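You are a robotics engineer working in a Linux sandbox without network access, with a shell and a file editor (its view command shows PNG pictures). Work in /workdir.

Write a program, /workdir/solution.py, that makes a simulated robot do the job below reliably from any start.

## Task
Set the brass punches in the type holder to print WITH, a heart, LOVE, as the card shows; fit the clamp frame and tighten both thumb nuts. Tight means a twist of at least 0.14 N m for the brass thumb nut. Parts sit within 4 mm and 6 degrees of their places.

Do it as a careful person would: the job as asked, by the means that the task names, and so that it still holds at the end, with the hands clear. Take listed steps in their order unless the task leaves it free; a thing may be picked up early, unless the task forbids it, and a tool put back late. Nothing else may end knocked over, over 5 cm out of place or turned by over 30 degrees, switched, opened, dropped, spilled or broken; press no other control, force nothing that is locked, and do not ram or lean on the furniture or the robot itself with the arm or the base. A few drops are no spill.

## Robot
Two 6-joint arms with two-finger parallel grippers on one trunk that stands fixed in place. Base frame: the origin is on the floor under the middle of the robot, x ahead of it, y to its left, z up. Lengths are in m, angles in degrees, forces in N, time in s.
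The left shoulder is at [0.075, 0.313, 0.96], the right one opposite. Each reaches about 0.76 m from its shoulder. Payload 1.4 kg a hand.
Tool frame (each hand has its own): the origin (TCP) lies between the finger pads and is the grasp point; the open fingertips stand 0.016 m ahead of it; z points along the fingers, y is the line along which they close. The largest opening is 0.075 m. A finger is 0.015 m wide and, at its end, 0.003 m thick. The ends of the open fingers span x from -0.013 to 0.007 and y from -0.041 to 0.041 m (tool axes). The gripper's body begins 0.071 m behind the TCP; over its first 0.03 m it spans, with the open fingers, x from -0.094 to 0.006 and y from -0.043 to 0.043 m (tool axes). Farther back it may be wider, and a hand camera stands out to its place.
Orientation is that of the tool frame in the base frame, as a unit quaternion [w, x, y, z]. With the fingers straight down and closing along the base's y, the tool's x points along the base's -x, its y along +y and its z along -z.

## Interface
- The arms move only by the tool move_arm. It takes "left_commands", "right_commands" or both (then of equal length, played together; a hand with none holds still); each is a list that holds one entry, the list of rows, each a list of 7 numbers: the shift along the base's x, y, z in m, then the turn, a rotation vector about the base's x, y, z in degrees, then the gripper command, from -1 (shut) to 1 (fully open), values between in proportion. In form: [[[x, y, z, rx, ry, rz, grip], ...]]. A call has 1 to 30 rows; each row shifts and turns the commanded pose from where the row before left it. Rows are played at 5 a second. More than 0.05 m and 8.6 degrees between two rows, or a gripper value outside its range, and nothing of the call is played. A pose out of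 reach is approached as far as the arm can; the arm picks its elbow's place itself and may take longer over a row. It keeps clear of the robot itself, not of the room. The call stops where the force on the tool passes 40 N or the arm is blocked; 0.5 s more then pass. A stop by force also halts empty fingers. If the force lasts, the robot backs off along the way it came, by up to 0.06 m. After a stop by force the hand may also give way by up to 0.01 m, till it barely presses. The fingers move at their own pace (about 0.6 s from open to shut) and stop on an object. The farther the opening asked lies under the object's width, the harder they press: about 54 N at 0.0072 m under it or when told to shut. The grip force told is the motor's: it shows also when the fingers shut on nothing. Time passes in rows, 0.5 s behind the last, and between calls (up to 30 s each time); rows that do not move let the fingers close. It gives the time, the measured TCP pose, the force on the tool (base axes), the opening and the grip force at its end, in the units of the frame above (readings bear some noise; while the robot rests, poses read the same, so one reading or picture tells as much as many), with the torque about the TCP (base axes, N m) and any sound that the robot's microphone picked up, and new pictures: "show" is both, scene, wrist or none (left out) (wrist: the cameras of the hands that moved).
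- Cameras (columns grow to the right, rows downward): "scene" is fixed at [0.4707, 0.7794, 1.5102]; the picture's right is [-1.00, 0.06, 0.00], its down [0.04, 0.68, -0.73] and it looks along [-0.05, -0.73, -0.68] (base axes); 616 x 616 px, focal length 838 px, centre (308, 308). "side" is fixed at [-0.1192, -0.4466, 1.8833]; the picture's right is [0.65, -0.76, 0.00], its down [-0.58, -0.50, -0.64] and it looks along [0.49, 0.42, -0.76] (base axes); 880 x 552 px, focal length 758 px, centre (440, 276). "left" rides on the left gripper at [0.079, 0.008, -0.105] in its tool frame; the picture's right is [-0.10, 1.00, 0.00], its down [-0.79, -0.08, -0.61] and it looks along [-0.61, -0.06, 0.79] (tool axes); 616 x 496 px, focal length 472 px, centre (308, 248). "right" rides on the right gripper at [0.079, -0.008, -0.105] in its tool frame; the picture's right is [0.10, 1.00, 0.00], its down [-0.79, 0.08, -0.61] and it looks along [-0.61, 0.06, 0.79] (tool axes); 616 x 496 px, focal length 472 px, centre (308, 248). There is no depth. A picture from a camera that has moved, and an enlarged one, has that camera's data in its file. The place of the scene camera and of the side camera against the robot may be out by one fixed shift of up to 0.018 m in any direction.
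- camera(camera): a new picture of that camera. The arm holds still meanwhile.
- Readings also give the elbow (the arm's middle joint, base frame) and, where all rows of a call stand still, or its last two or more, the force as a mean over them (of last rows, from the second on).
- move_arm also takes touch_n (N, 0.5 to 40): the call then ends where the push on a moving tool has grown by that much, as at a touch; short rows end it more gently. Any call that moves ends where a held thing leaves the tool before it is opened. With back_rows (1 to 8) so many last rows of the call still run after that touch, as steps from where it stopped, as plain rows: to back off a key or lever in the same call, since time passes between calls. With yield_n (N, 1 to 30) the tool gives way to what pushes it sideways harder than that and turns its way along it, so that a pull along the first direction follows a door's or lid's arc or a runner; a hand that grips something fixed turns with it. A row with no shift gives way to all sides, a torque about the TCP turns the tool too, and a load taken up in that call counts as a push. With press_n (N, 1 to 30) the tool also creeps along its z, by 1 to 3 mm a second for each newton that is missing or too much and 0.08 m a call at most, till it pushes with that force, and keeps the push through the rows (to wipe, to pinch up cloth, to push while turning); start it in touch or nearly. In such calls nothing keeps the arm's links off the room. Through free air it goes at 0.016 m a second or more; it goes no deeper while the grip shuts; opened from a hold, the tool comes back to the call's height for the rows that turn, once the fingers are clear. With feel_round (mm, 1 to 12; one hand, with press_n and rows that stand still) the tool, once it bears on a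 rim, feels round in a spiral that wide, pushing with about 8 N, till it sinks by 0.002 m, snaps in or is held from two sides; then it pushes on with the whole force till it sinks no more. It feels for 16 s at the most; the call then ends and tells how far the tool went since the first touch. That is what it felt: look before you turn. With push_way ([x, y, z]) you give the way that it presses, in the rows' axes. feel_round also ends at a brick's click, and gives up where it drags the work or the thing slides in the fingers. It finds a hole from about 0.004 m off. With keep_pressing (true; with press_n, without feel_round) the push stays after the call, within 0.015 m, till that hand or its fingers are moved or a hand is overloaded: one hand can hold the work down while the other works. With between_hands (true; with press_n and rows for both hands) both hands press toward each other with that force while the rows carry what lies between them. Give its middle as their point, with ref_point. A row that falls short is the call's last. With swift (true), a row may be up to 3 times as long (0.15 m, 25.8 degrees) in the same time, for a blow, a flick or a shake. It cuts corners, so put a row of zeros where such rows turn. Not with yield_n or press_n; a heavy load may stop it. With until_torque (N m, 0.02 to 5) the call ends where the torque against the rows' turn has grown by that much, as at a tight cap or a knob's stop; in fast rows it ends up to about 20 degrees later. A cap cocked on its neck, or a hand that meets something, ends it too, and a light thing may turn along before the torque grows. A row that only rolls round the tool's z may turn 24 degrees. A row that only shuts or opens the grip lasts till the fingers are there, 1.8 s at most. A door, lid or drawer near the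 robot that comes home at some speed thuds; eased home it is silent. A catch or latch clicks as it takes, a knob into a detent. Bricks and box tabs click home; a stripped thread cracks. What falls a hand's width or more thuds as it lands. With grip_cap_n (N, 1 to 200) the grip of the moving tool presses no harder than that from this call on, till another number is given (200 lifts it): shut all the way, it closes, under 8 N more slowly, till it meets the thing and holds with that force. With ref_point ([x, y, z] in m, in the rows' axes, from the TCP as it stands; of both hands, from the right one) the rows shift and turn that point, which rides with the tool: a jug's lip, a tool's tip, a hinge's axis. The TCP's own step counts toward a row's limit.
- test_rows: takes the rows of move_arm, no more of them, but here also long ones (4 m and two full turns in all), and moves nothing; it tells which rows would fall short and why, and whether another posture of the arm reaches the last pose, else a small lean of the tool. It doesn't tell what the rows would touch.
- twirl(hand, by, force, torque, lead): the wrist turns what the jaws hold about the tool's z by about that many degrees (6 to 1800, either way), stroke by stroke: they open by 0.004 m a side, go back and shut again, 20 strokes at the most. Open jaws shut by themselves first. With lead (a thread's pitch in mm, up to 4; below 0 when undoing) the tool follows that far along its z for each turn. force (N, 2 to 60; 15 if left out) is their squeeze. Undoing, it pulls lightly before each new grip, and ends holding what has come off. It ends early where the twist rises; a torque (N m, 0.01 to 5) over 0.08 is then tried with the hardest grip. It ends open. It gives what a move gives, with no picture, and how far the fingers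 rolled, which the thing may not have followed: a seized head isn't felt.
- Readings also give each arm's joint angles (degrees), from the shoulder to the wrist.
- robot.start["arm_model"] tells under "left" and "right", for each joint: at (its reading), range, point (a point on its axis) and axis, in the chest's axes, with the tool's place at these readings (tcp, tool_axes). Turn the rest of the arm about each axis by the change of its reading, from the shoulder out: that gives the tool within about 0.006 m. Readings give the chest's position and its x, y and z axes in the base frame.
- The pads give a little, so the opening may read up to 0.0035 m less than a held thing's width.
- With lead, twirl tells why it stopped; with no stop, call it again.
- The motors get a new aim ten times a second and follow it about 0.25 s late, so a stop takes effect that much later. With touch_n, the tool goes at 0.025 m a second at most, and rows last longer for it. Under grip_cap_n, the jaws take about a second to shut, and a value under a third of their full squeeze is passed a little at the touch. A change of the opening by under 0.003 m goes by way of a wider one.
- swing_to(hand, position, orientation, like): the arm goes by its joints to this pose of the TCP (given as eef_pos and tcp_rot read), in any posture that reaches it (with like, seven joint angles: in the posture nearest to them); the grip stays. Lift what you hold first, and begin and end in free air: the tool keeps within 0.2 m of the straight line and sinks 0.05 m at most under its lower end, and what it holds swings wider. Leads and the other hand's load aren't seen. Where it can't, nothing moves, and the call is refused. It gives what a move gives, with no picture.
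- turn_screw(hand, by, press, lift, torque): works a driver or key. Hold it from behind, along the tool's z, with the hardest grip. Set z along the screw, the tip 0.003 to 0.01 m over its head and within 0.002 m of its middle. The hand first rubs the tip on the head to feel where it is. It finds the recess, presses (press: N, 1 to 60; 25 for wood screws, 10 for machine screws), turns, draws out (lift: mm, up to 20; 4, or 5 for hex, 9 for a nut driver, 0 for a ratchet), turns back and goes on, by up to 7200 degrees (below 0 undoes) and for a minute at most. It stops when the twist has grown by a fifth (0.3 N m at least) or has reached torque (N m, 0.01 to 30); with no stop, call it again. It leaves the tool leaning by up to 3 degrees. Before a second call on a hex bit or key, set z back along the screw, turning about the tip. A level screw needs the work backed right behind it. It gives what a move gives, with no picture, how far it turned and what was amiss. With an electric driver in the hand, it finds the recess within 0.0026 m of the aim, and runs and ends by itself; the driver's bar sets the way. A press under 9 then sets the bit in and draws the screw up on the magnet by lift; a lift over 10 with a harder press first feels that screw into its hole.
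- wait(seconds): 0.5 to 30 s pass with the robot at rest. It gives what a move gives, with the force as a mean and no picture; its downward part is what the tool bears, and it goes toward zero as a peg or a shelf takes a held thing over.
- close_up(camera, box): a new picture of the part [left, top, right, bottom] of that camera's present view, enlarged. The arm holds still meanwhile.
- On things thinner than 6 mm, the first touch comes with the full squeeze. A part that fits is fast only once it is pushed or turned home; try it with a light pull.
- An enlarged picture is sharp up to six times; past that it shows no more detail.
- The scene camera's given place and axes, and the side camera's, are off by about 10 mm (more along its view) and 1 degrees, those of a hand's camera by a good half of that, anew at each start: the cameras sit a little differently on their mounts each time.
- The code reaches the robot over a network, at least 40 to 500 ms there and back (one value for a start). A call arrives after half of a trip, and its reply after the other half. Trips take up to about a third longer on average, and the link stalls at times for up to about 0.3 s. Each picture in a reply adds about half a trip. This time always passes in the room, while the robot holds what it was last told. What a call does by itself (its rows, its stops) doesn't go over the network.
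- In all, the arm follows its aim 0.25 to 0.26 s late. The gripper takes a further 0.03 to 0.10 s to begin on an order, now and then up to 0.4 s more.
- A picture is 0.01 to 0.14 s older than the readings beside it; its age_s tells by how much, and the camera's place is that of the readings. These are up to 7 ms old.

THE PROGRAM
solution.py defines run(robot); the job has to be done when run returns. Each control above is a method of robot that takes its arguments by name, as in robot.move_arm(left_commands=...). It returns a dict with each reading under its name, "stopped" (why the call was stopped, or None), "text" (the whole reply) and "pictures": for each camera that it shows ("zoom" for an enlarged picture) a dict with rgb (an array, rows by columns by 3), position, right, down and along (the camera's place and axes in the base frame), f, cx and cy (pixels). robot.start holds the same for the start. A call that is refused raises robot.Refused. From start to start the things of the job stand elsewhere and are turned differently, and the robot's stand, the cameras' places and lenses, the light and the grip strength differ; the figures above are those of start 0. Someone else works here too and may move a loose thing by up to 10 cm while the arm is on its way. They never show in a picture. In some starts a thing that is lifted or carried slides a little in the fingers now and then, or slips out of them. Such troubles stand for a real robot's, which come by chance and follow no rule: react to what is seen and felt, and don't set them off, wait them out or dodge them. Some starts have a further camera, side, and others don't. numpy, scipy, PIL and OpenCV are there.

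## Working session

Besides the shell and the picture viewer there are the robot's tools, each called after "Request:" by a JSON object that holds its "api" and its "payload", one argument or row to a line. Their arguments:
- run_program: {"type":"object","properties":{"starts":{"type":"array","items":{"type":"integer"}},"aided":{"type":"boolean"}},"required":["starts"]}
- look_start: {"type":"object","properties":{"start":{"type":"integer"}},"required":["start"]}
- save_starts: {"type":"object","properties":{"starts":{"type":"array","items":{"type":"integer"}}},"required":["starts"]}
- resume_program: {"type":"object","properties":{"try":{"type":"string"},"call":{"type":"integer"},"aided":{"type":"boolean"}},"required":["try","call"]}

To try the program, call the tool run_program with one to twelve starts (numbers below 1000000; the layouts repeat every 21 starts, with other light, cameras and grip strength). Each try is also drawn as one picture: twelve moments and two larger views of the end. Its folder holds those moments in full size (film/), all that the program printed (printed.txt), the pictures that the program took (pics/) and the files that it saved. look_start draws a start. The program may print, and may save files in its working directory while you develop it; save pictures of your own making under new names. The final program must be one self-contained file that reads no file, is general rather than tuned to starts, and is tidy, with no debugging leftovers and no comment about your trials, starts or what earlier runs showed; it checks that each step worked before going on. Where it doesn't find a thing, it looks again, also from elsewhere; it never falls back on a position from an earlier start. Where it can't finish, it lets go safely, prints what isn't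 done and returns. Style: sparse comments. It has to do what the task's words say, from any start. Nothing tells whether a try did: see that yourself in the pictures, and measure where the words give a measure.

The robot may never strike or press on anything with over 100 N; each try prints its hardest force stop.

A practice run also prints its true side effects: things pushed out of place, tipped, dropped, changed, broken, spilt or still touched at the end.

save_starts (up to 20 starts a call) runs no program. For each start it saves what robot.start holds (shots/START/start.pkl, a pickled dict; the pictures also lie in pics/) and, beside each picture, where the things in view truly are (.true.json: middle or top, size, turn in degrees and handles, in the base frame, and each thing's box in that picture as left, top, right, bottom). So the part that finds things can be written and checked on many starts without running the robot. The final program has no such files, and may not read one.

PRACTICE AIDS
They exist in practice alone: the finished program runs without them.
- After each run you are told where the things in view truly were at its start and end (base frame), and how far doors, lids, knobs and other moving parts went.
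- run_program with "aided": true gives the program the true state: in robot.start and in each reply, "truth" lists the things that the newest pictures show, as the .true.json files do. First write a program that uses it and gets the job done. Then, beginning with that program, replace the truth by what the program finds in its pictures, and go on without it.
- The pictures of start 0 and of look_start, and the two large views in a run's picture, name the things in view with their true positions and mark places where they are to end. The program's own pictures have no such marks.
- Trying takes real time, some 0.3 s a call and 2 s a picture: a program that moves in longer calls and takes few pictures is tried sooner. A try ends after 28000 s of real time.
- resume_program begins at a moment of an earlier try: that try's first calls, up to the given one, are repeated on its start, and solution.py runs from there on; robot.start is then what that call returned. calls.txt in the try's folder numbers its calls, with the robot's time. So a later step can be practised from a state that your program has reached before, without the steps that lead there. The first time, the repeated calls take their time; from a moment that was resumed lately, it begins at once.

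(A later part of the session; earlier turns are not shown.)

```bash
cd /workdir && cat src/g_plan.py src/d_map.py
```

```text
# ---------------------------------------------------------------- grasps

HOVER = 0.04
GRASP = [("pick", float, (4, 4)), ("hold", float, (4, 4)), ("width", float), ("cost", float), ("kind", int)]
TIP = A([(6, 0, 16), (-4.5, 0, 16)]) * MM
PAD = A([p for p in grid(np.arange(-27, 6.1, 1.5), [0], np.arange(-8, 16.1, 1.5)) if p[0] > 0.95 * p[2] - 20]) * MM
OUTPOSTS = np.r_[grid([-4, 6], [-18, 18], [16]), grid([-31, -12], [-23, 23], [-12]), grid([-94, -43], [-43, 0, 43], [-61]),
                 grid([62, 96], [-24, 0, 24], [-87, -125])] * MM


def tips_at(x, y, z, yaw, lean=0.0):
    """The tool with its tips over a place (in mm), their lower corner at that height."""
    T = tool_at((0, 0, 0), yaw, lean)
    corners = apply(T, TIP)
    return pose(A([x, y, z]) * MM - [*corners.mean(0)[:2], corners[:, 2].min()]) @ T


def punch_grasps(shape):
    a, grasps = width_of(shape) / 2, []
    choices = grid(np.arange(-102, 103, 6), np.arange(-9, 10, 3) * MM, np.arange(8.5, 24, 3) * MM)
    tools = tool_at(np.c_[choices[:, 1], 0 * choices[:, 1], choices[:, 2]], 0, choices[:, 0]) @ shift(-MM, 0, -0.011)
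    x, _, z = np.moveaxis(apply(tools, PAD), -1, 0)
    for yaw, half, width in ((0, a, 0.018), (180, a, 0.018), (90, 0.009, 2 * a), (270, 0.009, 2 * a)):
        area = 2.25 * ((abs(x) < half) & (z > 0) & (z < 0.022)).sum(1)
        on_flange = ((abs(x) < half + 0.0015) & (z < 0.008)).any(1) & (yaw % 180 == 0)
        grasps += [(turn(Z, yaw) @ tools[k],) * 2 + (width, 0.4 * ramp(area[k], 150, 40) + 8 * abs(choices[k, 1]),
                                                     1000 * yaw + choices[k, 0])
                   for k in np.flatnonzero((area > 40) & ~on_flange)]
    return grasps


def holder_grasps():
    """Over its whole width, or by its nearer wall with the hand leaning outward."""
    grasps = []
    for kind, (yaw, lean) in enumerate(grid([0, 180], [-24, -12, 0, 12, 24, 36])):
        grasps.append((tips_at(0, 0, 3, yaw, lean),) * 2 + (0.048, 0, kind))
        for slant in range(0, 36, 5):
            at = shift(0, -0.0185, 0.0116 - 0.007 * np.sin(np.radians(slant)))
            grasps.append((at @ turn(X, slant) @ tips_at(0, 0, 0, yaw, lean), tips_at(0, -18.7, 10.5, yaw, lean),
                           0.0105, 0.4 + abs(lean) / 40 + slant / 100, 100 + kind))
    return grasps


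@functools.lru_cache(None)
def grasps_of(shape):
    if shape.kind is HOLDER:
        grasps = holder_grasps()
    elif shape is FRAME:
        choices = grid([-24, 0, 24], [0, 180], range(-24, 43, 6), [0, 5, 9])
        grasps = [(shift(0, 0.022, MM / 2 if slant else -MM) @ turn(X, slant) @ tips_at(x if yaw else -x, -22, -1, yaw, lean),) * 2
                  + (0.044, (24 - x) / 120 + slant / 20, k) for k, (x, yaw, lean, slant) in enumerate(choices)]
    elif shape is NUT:
        grasps = [(tips_at(0, 0, 2.2, yaw, lean),) * 2 + (0.0218, 0, k)
                  for k, (yaw, lean) in enumerate(grid(range(0, 360, 20), range(-24, 43, 12)))]
    else:
        grasps = punch_grasps(shape)
    return np.rec.array(grasps, GRASP)


@functools.lru_cache(None)
def fitting_grasps(shape):
    """Upright grasps for the holder; a punch juts out past the fingers toward its neighbour."""
    if shape is NUT:
        return grasps_of(NUT)[grasps_of(NUT).hold[:, 2, 2] < -0.999]
    tool = tips_at(width_of(shape) / 2 / MM - 8.2, 0, 9.5, 180)
    flips = (0, 180) if shape in [PUNCHES[k] for k in "IHO"] else (0,)
    return np.rec.array([(turn(Z, flip) @ tool,) * 2 + (0.018, 0, -1 - flip) for flip in flips], GRASP)


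def slanted(thing, grasps, angles):
    """The same grasps, also taken askew: the thing turns as the fingers shut."""
    sets = [grasps.copy() for _ in angles]
    for each, angle in zip(sets, angles):
        each.pick = inv(thing.T) @ about(thing.middle, turn(Z, angle)) @ thing.T @ grasps.pick
        each.cost += abs(angle) / 25
    return np.concatenate(sets).view(np.recarray)


def grounded(shape, T, floor=TABLE):
    T = T.copy()
    T[..., 2, 3] += floor - apply(T, shape.corners)[..., 2].min(-1)
    return T


def clears_table(poses):
    corners = np.r_[TIP, A([(-94, 0, -61), (96, 0, -87), (96, 0, -125)]) * MM]
    return (apply(poses, corners)[..., 2] - A([1.5, 1.5, 6, 8, 8]) * MM).min(-1) > TABLE


def strain(arm, poses):
    """The cost of holding the hand so: endless beyond reach or in the table."""
    margin = np.minimum(arm.reach(poses), arm.reach(poses @ shift(z=-HOVER)))
    cost = 0.3 * ramp(margin, 14, 0) + 0.15 * ((180 - tilt(poses)) / 45) ** 2
    return np.where((margin > 0.5) & clears_table(poses), cost, np.inf)


# ---------------------------------------------------------------- plans

Plan = collections.namedtuple("Plan", "cost arm grasp spread release")


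class Planner:
    def __init__(self, world):
        self.world, self.bench = world, None
        self.failures = collections.Counter()

    def crowding(self, thing, tool, width, spread, least=0.0012):
        """The cost of what stands near the hand as it comes to a pose and shuts."""
        way = A([tool @ shift(z=-back) for back in (0, 0.012, 0.025, HOVER)])
        P = np.r_[apply(way, gripper(round(spread / MM)).skin).reshape(-1, 3),
                  apply(tool, gripper(round(width / MM)).skin)]
        room = self.world.room(P, [thing], 0.008).min()
        return 0.6 * ramp(room, 0.007, 0) ** 2 if room > least and P[:, 2].min() > TABLE - 0.002 + least else np.inf

    def approach(self, thing, grasp, T):
        """The cost of a grasp among the neighbours, and the opening to come with."""
        body = thing.shape.solids[-1] if small(thing) else A([[0, 0, 0]])
        span = max(grasp.width, 2 * abs(apply(inv(grasp.pick), body)[:, 1]).max() * small(thing))
        return min((self.crowding(thing, T @ grasp.pick, grasp.width, span + gap) + cost, span + gap)
                   for gap, cost in ((0.012, 0), (0.007, 0.2)))

    def holds(self, arm, thing, grasps):
        """The best usable grasp of each kind, best first."""
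        costs, best, tries = grasps.cost + strain(arm, thing.T @ grasps.pick), {}, collections.Counter()
        for k in np.argsort(costs)[:np.isfinite(costs).sum()]:
            kind = grasps.kind[k]
            if tries[kind] < 10 and costs[k] < best.get(kind, [np.inf])[0] - 0.05:
                tries[kind] += 1
                cost, spread = self.approach(thing, grasps[k], thing.T)
                if costs[k] + cost < best.get(kind, [np.inf])[0]:
                    best[kind] = Plan(costs[k] + cost, arm, grasps[k], spread, None)
        plans = [p._replace(cost=p.cost + self.failures[thing, arm, p.grasp.kind]) for p in best.values()]
        return sorted(plans, key=lambda p: p.cost)

    def spots(self, thing):
        """Free places on the table and their costs."""
        world = self.world
        P = grid(np.arange(0.25, 0.68, 0.011), np.arange(-0.6, 0.5, 0.011), [TABLE + 0.003])
        room = np.min([world.room(P, [thing], 0.05), world.lookup(world.to_clutter, P) - 0.005,
                       world.lookup(world.to_edge, P) + 0.006, self.bench.distance(P) - 0.006], 0)
        cost = 0.5 * ramp(room, 0.045, 0.02) + 0.6 * norm(P - place(self.bench.T), axis=1)
        return P[room > 0.026], cost[room > 0.026]

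    def prospects(self, thing, poses):
        """About how many moves a thing will still need from each of some poses that are alike in tilt."""
        arms = self.world.arms
        if tilt(poses[0]) > 45:
            grasps = grasps_of(thing.shape)
            upright = np.any([clears_table(self.rocked(thing, flat(0, 0), grasps, share) @ grasps.hold)
                              for share in (-1, 1)], 0)
            grasps = grasps[upright & clears_table(poses[0] @ grasps.hold)]
            holds = grasps.hold[np.unique(grasps.kind, return_index=True)[1]]
            return np.min([1.5 + self.awkward(thing, arm, poses @ G) for arm in arms.values() for G in holds] +
                          [2.5 + 2 * poses[:, 0, 3]], 0)
        flips = (0,) if thing.named or thing.shape is NUT else (0, 180)
        beyond = np.maximum(norm((place(poses) - SHOULDER["right"])[:, :2], axis=1) - 0.45, 0)
        holds = fitting_grasps(thing.shape).hold[::1 + 3 * (thing.shape is NUT)]
        return np.mean([np.min([self.awkward(thing, arms["right"], poses @ turn(Z, flip) @ G) for G in holds] +
                               [1.2 + 2 * beyond], 0) for flip in flips], 0)

    def awkward(self, thing, arm, tools):
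        """Strain, and a rough measure of crowding, for many poses of the hand."""
        costs = strain(arm, tools)
        usable = np.isfinite(costs)
        if usable.any():
            room = self.world.room(apply(tools[usable], OUTPOSTS), [thing], 0.01).min(-1)
            costs[usable] += np.where(room > 0.003, 0.3 * ramp(room, 0.01, 0.003), np.inf)
        return costs

    @staticmethod
    def rocked(thing, poses, grasps, share):
        """Poses tipped about the closing axis by a share of the angle from which the thing surely falls back."""
        axis = grasps.hold[..., :3, 1]
        half_base = np.where(abs(axis[..., 1]) > 0.5, width_of(thing.shape) / 2, 0.013)
        limit = 0.66 * np.degrees(np.arctan(half_base / 0.0103))
        return grounded(thing.shape, poses @ pose(R=rot(share * limit[..., None] * axis)))

    def shuttle(self, thing):
        """The best move of a small thing to a place from which it is easier to fit."""
        spots, costs = self.spots(thing)
        if not len(spots):
            return None
        keep = np.unique(np.r_[np.argsort(costs)[:45], np.argsort(costs)[::len(costs) // 45 + 1]])
        yaws = np.arange(0, 360, 15)
        upright = (pose(spots[keep])[:, None] @ turn(Z, yaws)).reshape(-1, 4, 4)
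        faces, options = [upright], []
        if tilt(thing.T) > 65:
            faces.append(upright @ pose(R=thing.T[:3, :3]) @ pose(-thing.shape.middle))
        holds = [plan for arm in self.world.arms.values() for plan in self.holds(
            arm, thing, slanted(thing, grasps_of(thing.shape), (0, -12, 12, -24, 24) if thing.shape.glyph else (0,)))]
        for landings in (grounded(thing.shape, face) for face in faces):
            values = self.prospects(thing, landings) + np.repeat(costs[keep], len(yaws))
            shares = (0, -0.5, 0.5, -0.75, 0.75, -1, 1) if tilt(landings[0]) < 45 < tilt(thing.T) else (0,)
            for plan, share in ((plan, share) for plan in holds for share in shares):
                if clears_table(self.rocked(thing, landings[0], plan.grasp, share) @ plan.grasp.hold):
                    poses = self.rocked(thing, landings, plan.grasp, share)
                    totals = plan.cost + values + strain(plan.arm, poses @ plan.grasp.hold) + 0.3 * share ** 2
                    options += [plan._replace(cost=totals[k], release=poses[k]) for k in np.argsort(totals)[:80:2]]
        return self.cheapest(thing, options)

    def cheapest(self, thing, options):
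        best = None
        for plan in sorted(options, key=lambda p: p.cost)[:1500]:
            if plan.cost >= (best.cost - 0.03 if best else np.inf):
                break
            width = plan.grasp.width
            cost = plan.cost + self.crowding(thing, plan.release @ plan.grasp.hold, width, width + 0.01)
            if cost < (best.cost if best else np.inf):
                best = plan._replace(cost=cost)
        return best

    def transfers(self, thing, goals):
        """For each goal of a large thing the cost of the best way to bring it there, and those ways."""
        holds = [plan for arm in self.world.arms.values() for plan in self.holds(arm, thing, grasps_of(thing.shape))]
        costs = [plan.cost + strain(plan.arm, goals @ plan.grasp.hold) for plan in holds]
        return holds, A(costs).reshape(len(holds), len(goals))

    def transfer(self, thing, goal):
        holds, costs = self.transfers(thing, goal[None])
        return self.cheapest(thing, [plan._replace(cost=cost, release=goal) for plan, (cost,) in zip(holds, costs)])

    def in_the_way(self, poses, margin=0.028):
        """The loose small things, and which of them a holder at each pose would crowd."""
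        loose = [t for t in self.world.map.things if small(t)]
        local = apply(inv(poses), A([t.middle for t in loose]).reshape(-1, 3))
        return loose, norm(np.maximum(abs(local[..., :2]) - [0.113, 0.024], 0), axis=-1) < margin

    def choose_bench(self):
        """Picks the place where the holder is worked on: in upright reach of the right hand."""
        world, holder, frame = self.world, self.world.holder, self.world.get(FRAME)
        choices = grid(np.arange(0.26, 0.56, 0.006), np.arange(-0.56, 0.05, 0.012), range(-114, -65, 6))
        poses = np.r_[[holder.T], pose(np.c_[choices[:, :2], np.full(len(choices), TABLE)]) @ turn(Z, choices[:, 2])]
        cost = np.where(np.arange(len(poses)) == 0, -1.0, abs(heading(poses[:, :3, 0]) + 90) / 120) - poses[:, 1, 3]
        for x, yaw in ((-62, 180), (62, 180), *grid([-STUD, STUD], [90, 30, 150])):
            tools = poses @ tips_at(x, 0, 20, 0) @ turn(Z, -yaw)
            cost += strain(world.arms["right"], tools) / 3
        keep = np.isfinite(cost)
        poses, cost = poses[keep], cost[keep]
        rim_points = apply(poses, dotted(rim(113, 24, 3), 12)[0])
        movable = [t for t in world.things if small(t) or t is holder]
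        room = np.minimum(world.room(rim_points, movable, 0.04), world.lookup(world.to_clutter, rim_points)).min(1)
        edge = world.lookup(world.to_edge, rim_points * 0.8 + 0.2 * place(poses)[:, None]).min(1)
        sweep = apply(poses, np.concatenate([circle(x, 103, 98, 24) for x in (-STUD, STUD)]) * MM)
        cost += 1.5 * ramp(room, 0.025, 0.008) + 2 * ramp(room, 0.01, 0.004) + ramp(edge, 0.03, 0.005) + 0.7 * self.in_the_way(poses)[1].sum(1)
        cost += np.where((room > 0.004) & (edge > 0.006) & (world.room(sweep).min(1) > 0), 0, np.inf)
        order = np.argsort(cost)[:min(600, np.isfinite(cost).sum())]
        poses, cost = poses[order], cost[order]
        moved = norm(place(poses) - place(holder.T), axis=1) > 1e-6
        cost += moved * np.minimum(self.transfers(holder, poses)[1].min(0, initial=5), 5)
        if frame:
            cost += np.minimum(self.transfers(frame, poses @ shift(z=0.02))[1].min(0, initial=5), 5)
        if not len(poses):
            raise Trouble("there is no room for the holder within reach")
        self.bench = Thing(HOLDER, poses[cost.argmin()])
        return cost.min()


# ---------------------------------------------------------------- where the hands and the things truly are

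def gravity(points, axes, tool):
    """Rough torque of the arm's own weight on each joint; its sign also decides on which side a gear's play lies."""
    middles = np.r_[(points[:4] + points[1:5]) / 2, [points[4], points[4] + 0.09 * tool[:3, 2]]]
    weights = A([0, 12, 10, 4, 4, 6.0])
    torque = A([np.cross(weights[j:] @ (middles[j:] - points[j]), -Z) @ axes[j] for j in range(6)])
    return torque + 0.2 * np.tanh(torque / 0.03)


OFFSET, SAG, PLAY, TIP_SHIFT, CAMERA_TURN, FOOT, STRETCH = np.split(np.arange(32), [6, 12, 18, 21, 24, 30])
BACKLASH, JITTER = A([0.125, 0.04, 0.01, 0.015, 0.04, 0.02]), np.radians([0.1, 0.07, 0.07, 0.1, 0.12, 0.12])


class Map:
    """A Kalman filter over the errors of the arms and of the scene camera, and over the poses of the things."""
    FIRST, ERRORS = {"left": 0, "right": 32, "scene": 64}, 70

    def __init__(self):
        mean, spread = np.zeros((2, 32))
        mean[SAG], mean[STRETCH], mean[FOOT] = A([0, 0.8, 0, 6, 6, 0]) * MM, 2 * MM, [0, 0, 0, 0, -0.008, 0]
        spread[OFFSET], spread[SAG] = np.radians([1, 0.6, 0.6, 2.5, 2.5, 2.5]), A([0, 0.5, 0.8, 2.5, 2.5, 0]) * MM
        spread[PLAY], spread[TIP_SHIFT], spread[CAMERA_TURN], spread[STRETCH] = JITTER, 0.8 * MM, 0.005, 2 * MM
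        spread[FOOT] = [0.009, 0.009, 0.005, 0.012, 0.012, 0]
        self.P = np.diag(np.r_[spread, spread, np.repeat([0.015, 0.017], 3)] ** 2)
        self.errors, self.things = np.r_[mean, mean, np.zeros(6)], []
        self.slack = {side: np.zeros(6) for side in SHOULDER}

    def of(self, camera):
        return self.errors[self.FIRST[camera]:][:32]

    def slot(self, thing):
        return self.ERRORS + 6 * self.things.index(thing) + np.arange(6)

    def tool(self, side, read, slack=None):
        """The true pose of a hand for its reading."""
        e, q = self.of(side), joints(side, read)
        points, axes, nominal = chain(side, q)
        q += np.degrees(e[OFFSET] + e[SAG] * gravity(points, axes, nominal) + e[PLAY])
        bent = pose(e[STRETCH] @ unit(points[2:4] - points[1:3])) @ chain(
            side, q + (self.slack[side] if slack is None else slack))[2]
        return about(SHOULDER[side], nudged(np.eye(4), e[FOOT])) @ bent @ inv(nominal) @ read @ shift(*e[TIP_SHIFT])

    def reach(self, side, T):
        """Degrees left to the nearest joint limit; below zero the pose is out of reach."""
        e = self.of(side)
        q = joints(side, about(SHOULDER[side], nudged(np.eye(4), -e[FOOT])) @ T) - np.degrees(e[OFFSET])
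        return np.minimum(q - JOINT_LOW, JOINT_HIGH - q).min(-1)

    def reading_for(self, side, T, now):
        """The reading at which a hand will truly be at a pose, once the gears have taken up their backlash."""
        read, slack = T, self.slack[side]
        for k in range(4):
            if k == 3:
                slack = np.clip(slack - 8 * (joints(side, read) - joints(side, now)), -BACKLASH, BACKLASH)
            read = read @ inv(self.tool(side, read, slack)) @ T
        return read

    def moved(self, side, turns):
        self.slack[side] = np.clip(self.slack[side] - turns, -BACKLASH, BACKLASH)
        keep, k = np.exp(-0.05 - abs(turns).max() / 12), self.FIRST[side] + PLAY
        self.errors[k] *= keep
        self.P[k] *= keep
        self.P[:, k] *= keep
        self.P[k, k] += (1 - keep ** 2) * JITTER ** 2

    def gradient(self, view, thing, known=True):
        """How the errors would show in the thing's pose, as the view gives it."""
        H, p, first = np.zeros((6, len(self.P))), place(thing.T), self.FIRST[view.name]
        screws = lambda points, axes: np.c_[np.cross(axes, p - points), axes].T
        slides = np.eye(6, 3)
        if view.name == "scene":
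            H[:, first:first + 6] = np.c_[slides, screws(view.eye, np.eye(3))]
        else:
            points, axes, tool = chain(view.name, joints(view.name, view.hand.T))
            S = screws(points, axes)
            H[:, first:first + 32] = np.c_[
                S, S * gravity(points, axes, tool), S, slides @ tool[:3, :3], screws(place(tool), tool[:3, :3].T),
                slides, screws(points[0], np.eye(3)), slides @ unit(points[2:4] - points[1:3]).T]
        if known:
            H[:, self.slot(thing)] = -np.eye(6)
        return H

    def freedom(self, view, T):
        """How far a thing that lies level may seem off its pose in a view."""
        H = self.gradient(view, Thing(None, T), known=False)
        return np.sqrt(np.diag(H @ self.P @ H.T)) + [0.05, 0.05, 0.0007, 0.005, 0.005, 0.2]

    def doubt(self, view, thing):
        H = self.gradient(view, thing)[:3]
        return np.sqrt(np.trace(H @ self.P @ H.T))

    def update(self, H, miss, noise, gate=np.inf):
        S = H @ self.P @ H.T + noise
        if miss @ np.linalg.solve(S, miss) > gate:
            return False
        K = np.linalg.solve(S, H @ self.P).T
        step, keep = K @ miss, np.eye(len(self.P)) - K @ H
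        self.P = keep @ self.P @ keep.T + K @ noise @ K.T
        self.errors += step[:self.ERRORS]
        for thing, twist in zip(self.things, step[self.ERRORS:].reshape(-1, 6)):
            thing.T = nudged(thing.T, twist)
        return True

    def remove(self, thing):
        if thing in self.things:
            self.P = np.delete(np.delete(self.P, self.slot(thing), 0), self.slot(thing), 1)
            self.things.remove(thing)

    def put(self, thing, T, spread=0.003):
        self.remove(thing)
        thing.T = T
        self.things.append(thing)
        self.P = np.pad(self.P, (0, 6))
        self.loosen(thing, np.repeat([spread, 20 * spread], 3))

    def loosen(self, thing, spread):
        self.P[self.slot(thing), self.slot(thing)] += np.square(spread)

    def observe(self, view, thing, fit):
        if not (thing in self.things and self.update(self.gradient(view, thing), between(fit.T, thing.T),
                                                     fit.covariance, 25)):
            self.put(thing, fit.T, 0.05)
            self.update(self.gradient(view, thing), np.zeros(6), fit.covariance)

    def settle(self, thing, floor, gate=14):
        """Uses that the thing lies on one of its faces at that height, if so it seems."""
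        faces = thing.shape.hull
        face = faces[(faces[:, :3] @ thing.T[2, :3]).argmin()]
        down = thing.T[:3, :3] @ face[:3]
        H = np.zeros((3, len(self.P)))
        H[:, self.slot(thing)[2:5]] = np.eye(3)
        miss = np.r_[floor - face[3] - thing.T[2, 3], np.cross(down, -Z)[:2]]
        return self.update(H, miss, np.diag([3e-4, 4e-3, 4e-3]) ** 2, gate)
```

```bash
cd /workdir && cat src/a_geom.py src/b_shapes.py | cut -c1-220
```

```text
"""Sets the punches of WITH (heart) LOVE in the type holder, fits the clamp frame and tightens both nuts."""
import collections
import functools

import cv2
import numpy as np
from scipy.spatial import ConvexHull
from scipy.spatial.transform import Rotation

A = np.array
norm = np.linalg.norm
X, Y, Z = np.eye(3)
MM = 1e-3
TABLE = 0.76


# ---------------------------------------------------------------- poses

def unit(v):
    return v / (norm(v, axis=-1, keepdims=True) + 1e-12)


def rot(v):
    return Rotation.from_rotvec(np.array(v, float), degrees=True).as_matrix()


def rotvec(R):
    return Rotation.from_matrix(R[..., :3, :3]).as_rotvec(degrees=True)


def pose(p=(0, 0, 0), R=np.eye(3)):
    p, R = np.asarray(p, float), np.asarray(R, float)
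    T = np.zeros(np.broadcast_shapes(p.shape[:-1], R.shape[:-2]) + (4, 4))
    T[..., :3, :3], T[..., :3, 3], T[..., 3, 3] = R, p, 1
    return T


def turn(axis, angle):
    return pose(R=rot(np.multiply.outer(angle, axis)))


def shift(x=0.0, y=0.0, z=0.0):
    return pose([x, y, z])


def flat(x, y, yaw=0.0, z=TABLE):
    return shift(x, y, z) @ turn(Z, yaw)


def place(T):
    return T[..., :3, 3]


def apply(T, P):
    return P @ np.swapaxes(T[..., :3, :3], -1, -2) + (T[..., None, :3, 3] if T.ndim > 2 else T[:3, 3])


def about(p, T):
    return pose(p) @ T @ pose(-p)


def heading(v):
    return np.degrees(np.arctan2(v[..., 1], v[..., 0]))


def tilt(T):
    return np.degrees(np.arccos(np.clip(T[..., 2, 2], -1, 1)))


def nudged(T, twist):
    return pose(place(T) + twist[:3], rot(np.degrees(twist[3:])) @ T[:3, :3])


def between(T0, T1):
    return np.r_[place(T1) - place(T0), np.radians(rotvec(T1[:3, :3] @ T0[:3, :3].T))]


def grid(*axes):
    return np.stack(np.meshgrid(*axes, indexing="ij"), -1).reshape(-1, len(axes))


inv = np.linalg.inv


# ---------------------------------------------------------------- arm kinematics

SHOULDER = {"left": A([0.06, 0.3, 0.96]), "right": A([0.06, -0.3, 0.96])}
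UPPER_ARM, FOREARM, WRIST, HAND, HAND_OFFSET, ELBOW_BEND = 0.264, 0.2522, 0.0737, 0.1666, 0.044, 13.76
JOINT_LOW = A([-120, -60, ELBOW_BEND + 11, -88, -88, -118])
JOINT_HIGH = A([120, 118, 170, 88, 88, 118])
DOWN = turn(Y, 180)


def joints(side, T):
    x, z = T[..., :3, 0], T[..., :3, 2]
    w = place(T) - HAND * z - HAND_OFFSET * x - SHOULDER[side]
    out = unit(w * [1, 1, 0])
    pitch = np.arctan2((z * out).sum(-1), z[..., 2]) % (2 * np.pi)
    r, h = (w * out).sum(-1) - 0.02 - WRIST * np.sin(pitch), w[..., 2] - WRIST * np.cos(pitch)
    elbow = np.arccos(np.clip((r * r + h * h - UPPER_ARM ** 2 - FOREARM ** 2) / (2 * UPPER_ARM * FOREARM), -1, 1))
    lift = np.arctan2(r, h) - np.arctan2(FOREARM * np.sin(elbow), UPPER_ARM + FOREARM * np.cos(elbow))
    elbow = elbow + np.radians(ELBOW_BEND)
    x0 = out * np.cos(pitch)[..., None] - Z * np.sin(pitch)[..., None]
    swing = np.arcsin(np.clip((z * np.cross(Z, out)).sum(-1), -1, 1))
    roll = np.arctan2((np.cross(x0, x) * z).sum(-1), (x0 * x).sum(-1))
    return np.degrees(np.stack([np.radians(heading(w)), lift, elbow, pitch - lift - elbow, swing, roll], -1))


def chain(side, q):
    """Points on the six joint axes, those axes, and the tool's pose."""
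    out, across = rot(q[0] * Z)[:, :2].T
    way = lambda a: rot(a * across)[:, 2]
    pitch = q[1:4].sum()
    links = [SHOULDER[side], 0.02 * out, UPPER_ARM * way(q[1]), FOREARM * way(q[1] + q[2] - ELBOW_BEND),
             WRIST * way(pitch), 0 * Z]
    points = np.cumsum(links, 0)
    z = rot(-q[4] * way(pitch + 90)) @ way(pitch)
    x = rot(q[5] * z) @ way(pitch + 90)
    tool = pose(points[-1] + HAND * z + HAND_OFFSET * x, np.c_[x, np.cross(z, x), z])
    return points, A([Z, across, across, across, -way(pitch + 90), z]), tool


def tool_at(p, yaw=0.0, lean=0.0):
    return pose(p) @ turn(Z, yaw) @ turn(Y, -lean) @ DOWN


# ---------------------------------------------------------------- shapes (given in mm)

def path(points):
    points = np.asarray(points, float)
    return np.stack([points[:-1], points[1:]], 1)


def loop(points):
    return path(np.r_[points, points[:1]])


def rim(a, b, z):
    return loop([(-a, -b, z), (a, -b, z), (a, b, z), (-a, b, z)])


def slab(a, b, low, high):
    return grid([-a, a], [-b, b], [low, high])


def uprights(a, b, low, high):
    return slab(a, b, low, high).reshape(4, 2, 3)


def block(a, b, low, high):
    return np.r_[rim(a, b, low), rim(a, b, high), uprights(a, b, low, high)]


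def circle(x, radius, z, count=16):
    angles = np.arange(count) * 2 * np.pi / count
    return np.c_[x + radius * np.cos(angles), radius * np.sin(angles), np.full(count, z)]


def drum(x, radius, low, high):
    return np.r_[circle(x, radius, low, 10), circle(x, radius, high, 10)]


def dotted(lines, step):
    """Points along the lines, each with the piece of line that it stands for."""
    counts = np.maximum(1, (norm(lines[:, 1] - lines[:, 0], axis=1) / step).round().astype(int))
    pieces = np.repeat((lines[:, 1] - lines[:, 0]) / counts[:, None], counts, 0)
    along = np.concatenate([np.arange(n) + 0.5 for n in counts])
    return (np.repeat(lines[:, 0], counts, 0) + along[:, None] * pieces) * MM, pieces * MM


class Shape:
    """Convex solids and their looks: edges, drums (x, radius, low, high), and patches that have or lack a colour."""

    def __init__(self, solids, lines=(), step=1.0, drums=(), colour=None, patches=None, glyph=None, rough=0.05,
                 trust=0.3, kind=None):
        self.kind, self.solids = kind or self, [np.asarray(s, float) * MM for s in solids]
        self.corners = np.concatenate(self.solids)
        self.middle = (self.corners.min(0) + self.corners.max(0)) / 2
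        self.radius = norm(self.corners - self.middle, axis=1).max()
        self.grain, self.trust = min(self.radius / 3, 0.012), trust
        faces = [np.unique(ConvexHull(s).equations.round(6), axis=0) for s in self.solids]
        self.hull = ConvexHull(self.corners).equations
        self.planes = A([np.resize(f, (max(map(len, faces)), 4)) for f in faces])
        self.drums, self.colour, self.glyph, self.rough = drums, colour, glyph, rough * MM
        self.patches = [(np.asarray(p) * MM, sign) for p, sign in patches or [(s, 1) for s in solids]]
        if len(lines):
            self.dots = dotted(np.concatenate(lines), step)
        if glyph:
            self.glyph_dots = dotted(np.concatenate([loop(np.c_[g, np.full(len(g), 24)]) for g in glyph]), step)

    def distance(self, P):
        return (P @ self.planes[..., :3].reshape(-1, 3).T + self.planes[..., 3].ravel()).reshape(
            P.shape[:-1] + self.planes.shape[:2]).max(-1).min(-1)

    def hides(self, P, eye, margin=-1e-4):
        at_point = self.planes[..., :3] @ P.T + self.planes[..., 3:] - margin
        slope = (self.planes[..., :3] @ eye + self.planes[..., 3] - margin)[..., None] - at_point
        cross = -at_point / np.where(abs(slope) < 1e-9, 1e-9, slope)
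        enter, leave = np.where(slope < 0, cross, 0).max(1), np.where(slope < 0, 1, cross).min(1)
        return (enter < leave).any(0)

    def faces(self, eye):
        return self.glyph is not None and unit(eye - 0.024 * Z)[2] > 0.3

    def coat(self, eye, pixels, size):
        image = np.zeros(size, np.float32)
        for points, sign in self.patches + ([(self.solids[1][1::2], 0)] if self.faces(eye) else []):
            hull = cv2.convexHull((np.clip(pixels(points), -2e3, 2e3) * 8).astype(np.int32))
            cv2.fillConvexPoly(image, hull, sign, shift=3)
        return image

    def edges(self, eye, letter=True):
        """Edge points in sight of the eye, their pieces, and whether the pale side is known to be on their left."""
        parts = [self.dots]
        for x, radius, low, high in self.drums:
            angles = np.radians(heading(eye - x * MM * X) + np.linspace(-90, 90, 9))
            foot = np.c_[x + radius * np.cos(angles), radius * np.sin(angles), np.full(9, low)]
            parts.append(dotted(path(np.r_[foot[:1] + (high - low) * Z, foot, foot[-1:] + (high - low) * Z]), 1.0))
        plain = sum(len(p) for p, _ in parts)
        if letter and self.faces(eye):
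            parts.append(self.glyph_dots)
        P, pieces = map(np.concatenate, zip(*parts))
        seen = ~self.hides(P, eye)
        return P[seen], pieces[seen], (np.arange(len(P)) >= plain)[seen]


def outline_of(text, mirrored=False):
    points = A(text.split(), float).reshape(-1, 2) / 10
    return np.r_[points, (points * [-1, 1])[points[:, 0] > 0][::-1]] if mirrored else points


def punch(width, outer, *holes):
    a = width / 2
    glyph = [g if (cv2.contourArea(np.float32(g), True) > 0) == (g is outer) else g[::-1] for g in (outer, *holes)]
    shoulder = path([(-a, 9, 6), (-a, 13, 6), (a, 13, 6), (a, 9, 6), (-a, 9, 6)])
    return Shape([slab(a, 13, 0, 6), slab(a, 9, 0, 22)],
                 [rim(a, 13, 0), uprights(a, 13, 0, 6), shoulder, shoulder * [1, -1, 1], uprights(a, 9, 6, 22),
                  rim(a, 9, 22)], colour="brass", glyph=glyph)


PUNCHES = {
    "W": punch(21.5, outline_of("0 44 11 44 40 -31 66 57 59 57 59 71 104 71 104 57 90 57 52 -71 29 -71 0 6", True)),
    "I": punch(9, outline_of("32 71 32 57 12 57 12 -57 32 -57 32 -71", True)),
    "T": punch(14, outline_of("61 71 61 32 45 32 45 49 12 49 12 -57 30 -57 30 -71", True)),
    "H": punch(16.5, outline_of("39 11 39 57 28 57 28 71 74 71 74 57 63 57 63 -57 74 -57 74 -71 28 -71 28 -57 "
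                                "39 -57 39 -11", True)),
    "heart": punch(15.8, outline_of("0 40 12 53 33 60 52 53 63 39 66 24 58 2 13 -41 0 -60", True)),
    "L": punch(12, outline_of("54 71 54 57 44 57 44 -57 54 -57 54 -71 -51 -71 -51 -32 -35 -32 -35 -49 19 -49 "
                              "19 57 8 57 8 71")),
    "O": punch(17.5, circle(0, 1, 0, 24)[:, :2] * [7.5, 7.2], circle(0, 1, 0, 24)[:, :2] * [4.9, 5.1]),
    "V": punch(15, outline_of("0 -34 31 57 26 57 26 71 71 71 71 57 57 57 12 -71", True)),
    "E": punch(13, outline_of("24 -11 -30 -11 -30 11 24 11 24 49 -40 49 -40 32 -56 32 -56 71 59 71 59 57 48 57 "
                              "48 -57 59 -57 59 -71 -56 -71 -56 -32 -40 -32 -40 -49 24 -49")),
    "F": punch(11.3, outline_of("13 -11 -21 -11 -21 11 13 11 13 49 -32 49 -32 32 -48 32 -48 71 48 71 48 57 37 57 "
                                "37 -57 48 -57 48 -71 2 -71 2 -57 13 -57")),
    "A": punch(18, outline_of("10 71 72 -57 87 -57 87 -71 44 -71 44 -57 47 -57 36 -35", True),
               outline_of("0 43 26 -13", True)),
    "N": punch(19.5, outline_of("-90 71 -44 71 -44 57 -56 57 -56 -41 52 71 77 71 77 -57 90 -57 90 -71 44 -71 44 -57 "
                                "56 -57 56 41 -52 -71 -77 -71 -77 57 -90 57")),
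}
ROW = ["W", "I", "T", "H", "heart", "L", "O", "V", "E"]
STUD, POCKET_END, POCKET_SIDE = 100.2, 68.5, 13.35
POCKET_FLOOR, HOLDER_TOP, FRAME_SEAT, NUT_SEAT, STUD_TOP = 9.8, 15.4, 15.8, 19.8, 29.5


def walls(a, b, inner_a, inner_b, low, high):
    return [grid(x, y, [low, high]) for s in (-1, 1)
            for x, y in (([-a, a], [s * inner_b, s * b]), ([s * inner_a, s * a], [-b, b]))]


def on_card(a, low, high, side=-1):
    return A([(x, side * 42.5 * (1 - t) + 8.2 * t, 109 * t) for x, t in ((-a, low), (a, low), (a, high), (-a, high))])


def holder_shape(row=(), clamped=False, kind=None):
    """The holder: empty, with a row of (punch, seat), or also with the frame on."""
    solids = [slab(113, 24, 0, POCKET_FLOOR), *walls(113, 24, POCKET_END, POCKET_SIDE, 0, HOLDER_TOP),
              *[drum(x, 3, 0, STUD_TOP) for x in (-STUD, STUD)]]
    lines = [block(113, 24, 0, HOLDER_TOP), *[loop(circle(x, 1.9, STUD_TOP, 10)) for x in (-STUD, STUD)]]
    lines += [loop(apply(seat, np.c_[g, np.full(len(g), 24)] * MM) / MM) for shape, seat in row for g in shape.glyph]
    patches = [(slab(123, 36, 0, HOLDER_TOP), -1), (slab(113, 24, 0, HOLDER_TOP), 1)]
    if row:
        solids += [slab(67, 13, 0, POCKET_FLOOR + 6), slab(67, 9, 0, POCKET_FLOOR + 22)]
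        patches.append((slab(69, 13, HOLDER_TOP, POCKET_FLOOR + 24), 0))
    else:
        lines.append(block(POCKET_END, POCKET_SIDE, POCKET_FLOOR, HOLDER_TOP))
    if clamped:
        solids += walls(113, 22, 70.5, 10.2, FRAME_SEAT, NUT_SEAT)
        lines += [rim(113, 22, NUT_SEAT), rim(70.5, 10.2, NUT_SEAT)]
        patches = [(slab(123, 36, 0, HOLDER_TOP), -1), (slab(113, 24, 0, STUD_TOP + 5), 0)]
    drums = [(x, 3, HOLDER_TOP, STUD_TOP - 1.4) for x in (-STUD, STUD)]
    return Shape(solids, lines, 1.5, drums, "steel", patches, rough=0.25 if row else 0.05, trust=0.03, kind=kind)


HOLDER = holder_shape()
FRAME = Shape(walls(113, 22, 70.5, 10.2, 0, 4),
              [block(113, 22, 0, 4), block(70.5, 10.2, 0, 4), *[loop(circle(x, 3.7, 4)) for x in (-STUD, STUD)]], 1.5,
              colour="wood", patches=[(slab(113, 22, 4, 4), -1), (slab(70, 10, 4, 4), 1)], trust=0.03)
FULL_ROW = Shape([slab(69, 13, HOLDER_TOP, POCKET_FLOOR + 6), slab(69, 9, HOLDER_TOP, POCKET_FLOOR + 24)])
REST = Shape([slab(90, 24, 0, 3.5), *[slab(7, 24, 0, 12) + x * X for x in (-74, 74)]])
NUT = Shape([drum(0, 6.5, 0, 11), drum(0, 10.9, 2, 11)], [loop(circle(0, 10.82, 11, 32)), loop(circle(0, 3.2, 11))],
            1.0, [(0, 10.82, 2, 11)], "brass", rough=0.25, trust=0.1)
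BOARD = Shape([slab(82, 90, 0, 11)], [block(82, 90, 0, 11)], 3.0,
              colour="wood", patches=[(slab(97, 105, 0, 11), -1), (slab(82, 90, 0, 11), 1)])
CARD = Shape([np.r_[on_card(75, 0, 1), on_card(75, 0, 1, 1)]],
             [loop(on_card(*band)) for band in ((75, 0, 1), (68, 0.125, 0.347), (68, 0.382, 0.526), (41, 0.19, 0.278))], 2.0,
             colour="plain", patches=[(on_card(75, 0, 1), 1), (on_card(68, 0.125, 0.347), 0),
                                      (on_card(68, 0.382, 0.526), -1), (on_card(41, 0.19, 0.278), -1)],
             rough=0.5, trust=0.01)
FINGER = [(16, -4.5, 2.9), (-12, -31, 7.9), (-49, -76, 25), (-64, -90, 25)]


@functools.lru_cache(None)
def gripper(opening):
    """The hand at an opening in mm; its edges are the outline of the fingertips."""
    half, solids, lines, skin = opening / 2, [], [], []
    for side in (A([1, 1, 1]), A([1, -1, 1])):
        cuts = A([grid([x, 6], [half, half + thick], [z]) for z, x, thick in FINGER]) * side
        solids += [np.r_[a, b] for a, b in zip(cuts, cuts[1:])]
        lines += [path(A(p) * side) for p in ([(6, half + 7.7, -11), (6, half + 2.9, 15.3)],
                                              [(5.5, half, 16), (-4.5, half, 16), (-21, half, -2.3)])]
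        for a, b, count, step in zip(cuts, cuts[1:], (8, 4, 2), (4.0, 10.0, 16.0)):
            skin += [dotted(loop(c[[0, 1, 3, 2]]), step)[0] for c in np.linspace(a, b, count)]
        skin.append(cuts[0] * MM)
    body, camera = grid([-94, 8], [-43, 43], [-61, -170]), grid([62, 96], [-24, 24], [-87, -125])
    skin += [MM * grid(*np.linspace(box[0], box[-1], 5).T) for box in (body, camera)]
    shape = Shape(solids + [np.maximum(body, -100)], lines, 0.7)
    shape.skin = np.concatenate(skin)
    return shape


def width_of(shape):
    return np.ptp(shape.corners[:, 0])
```

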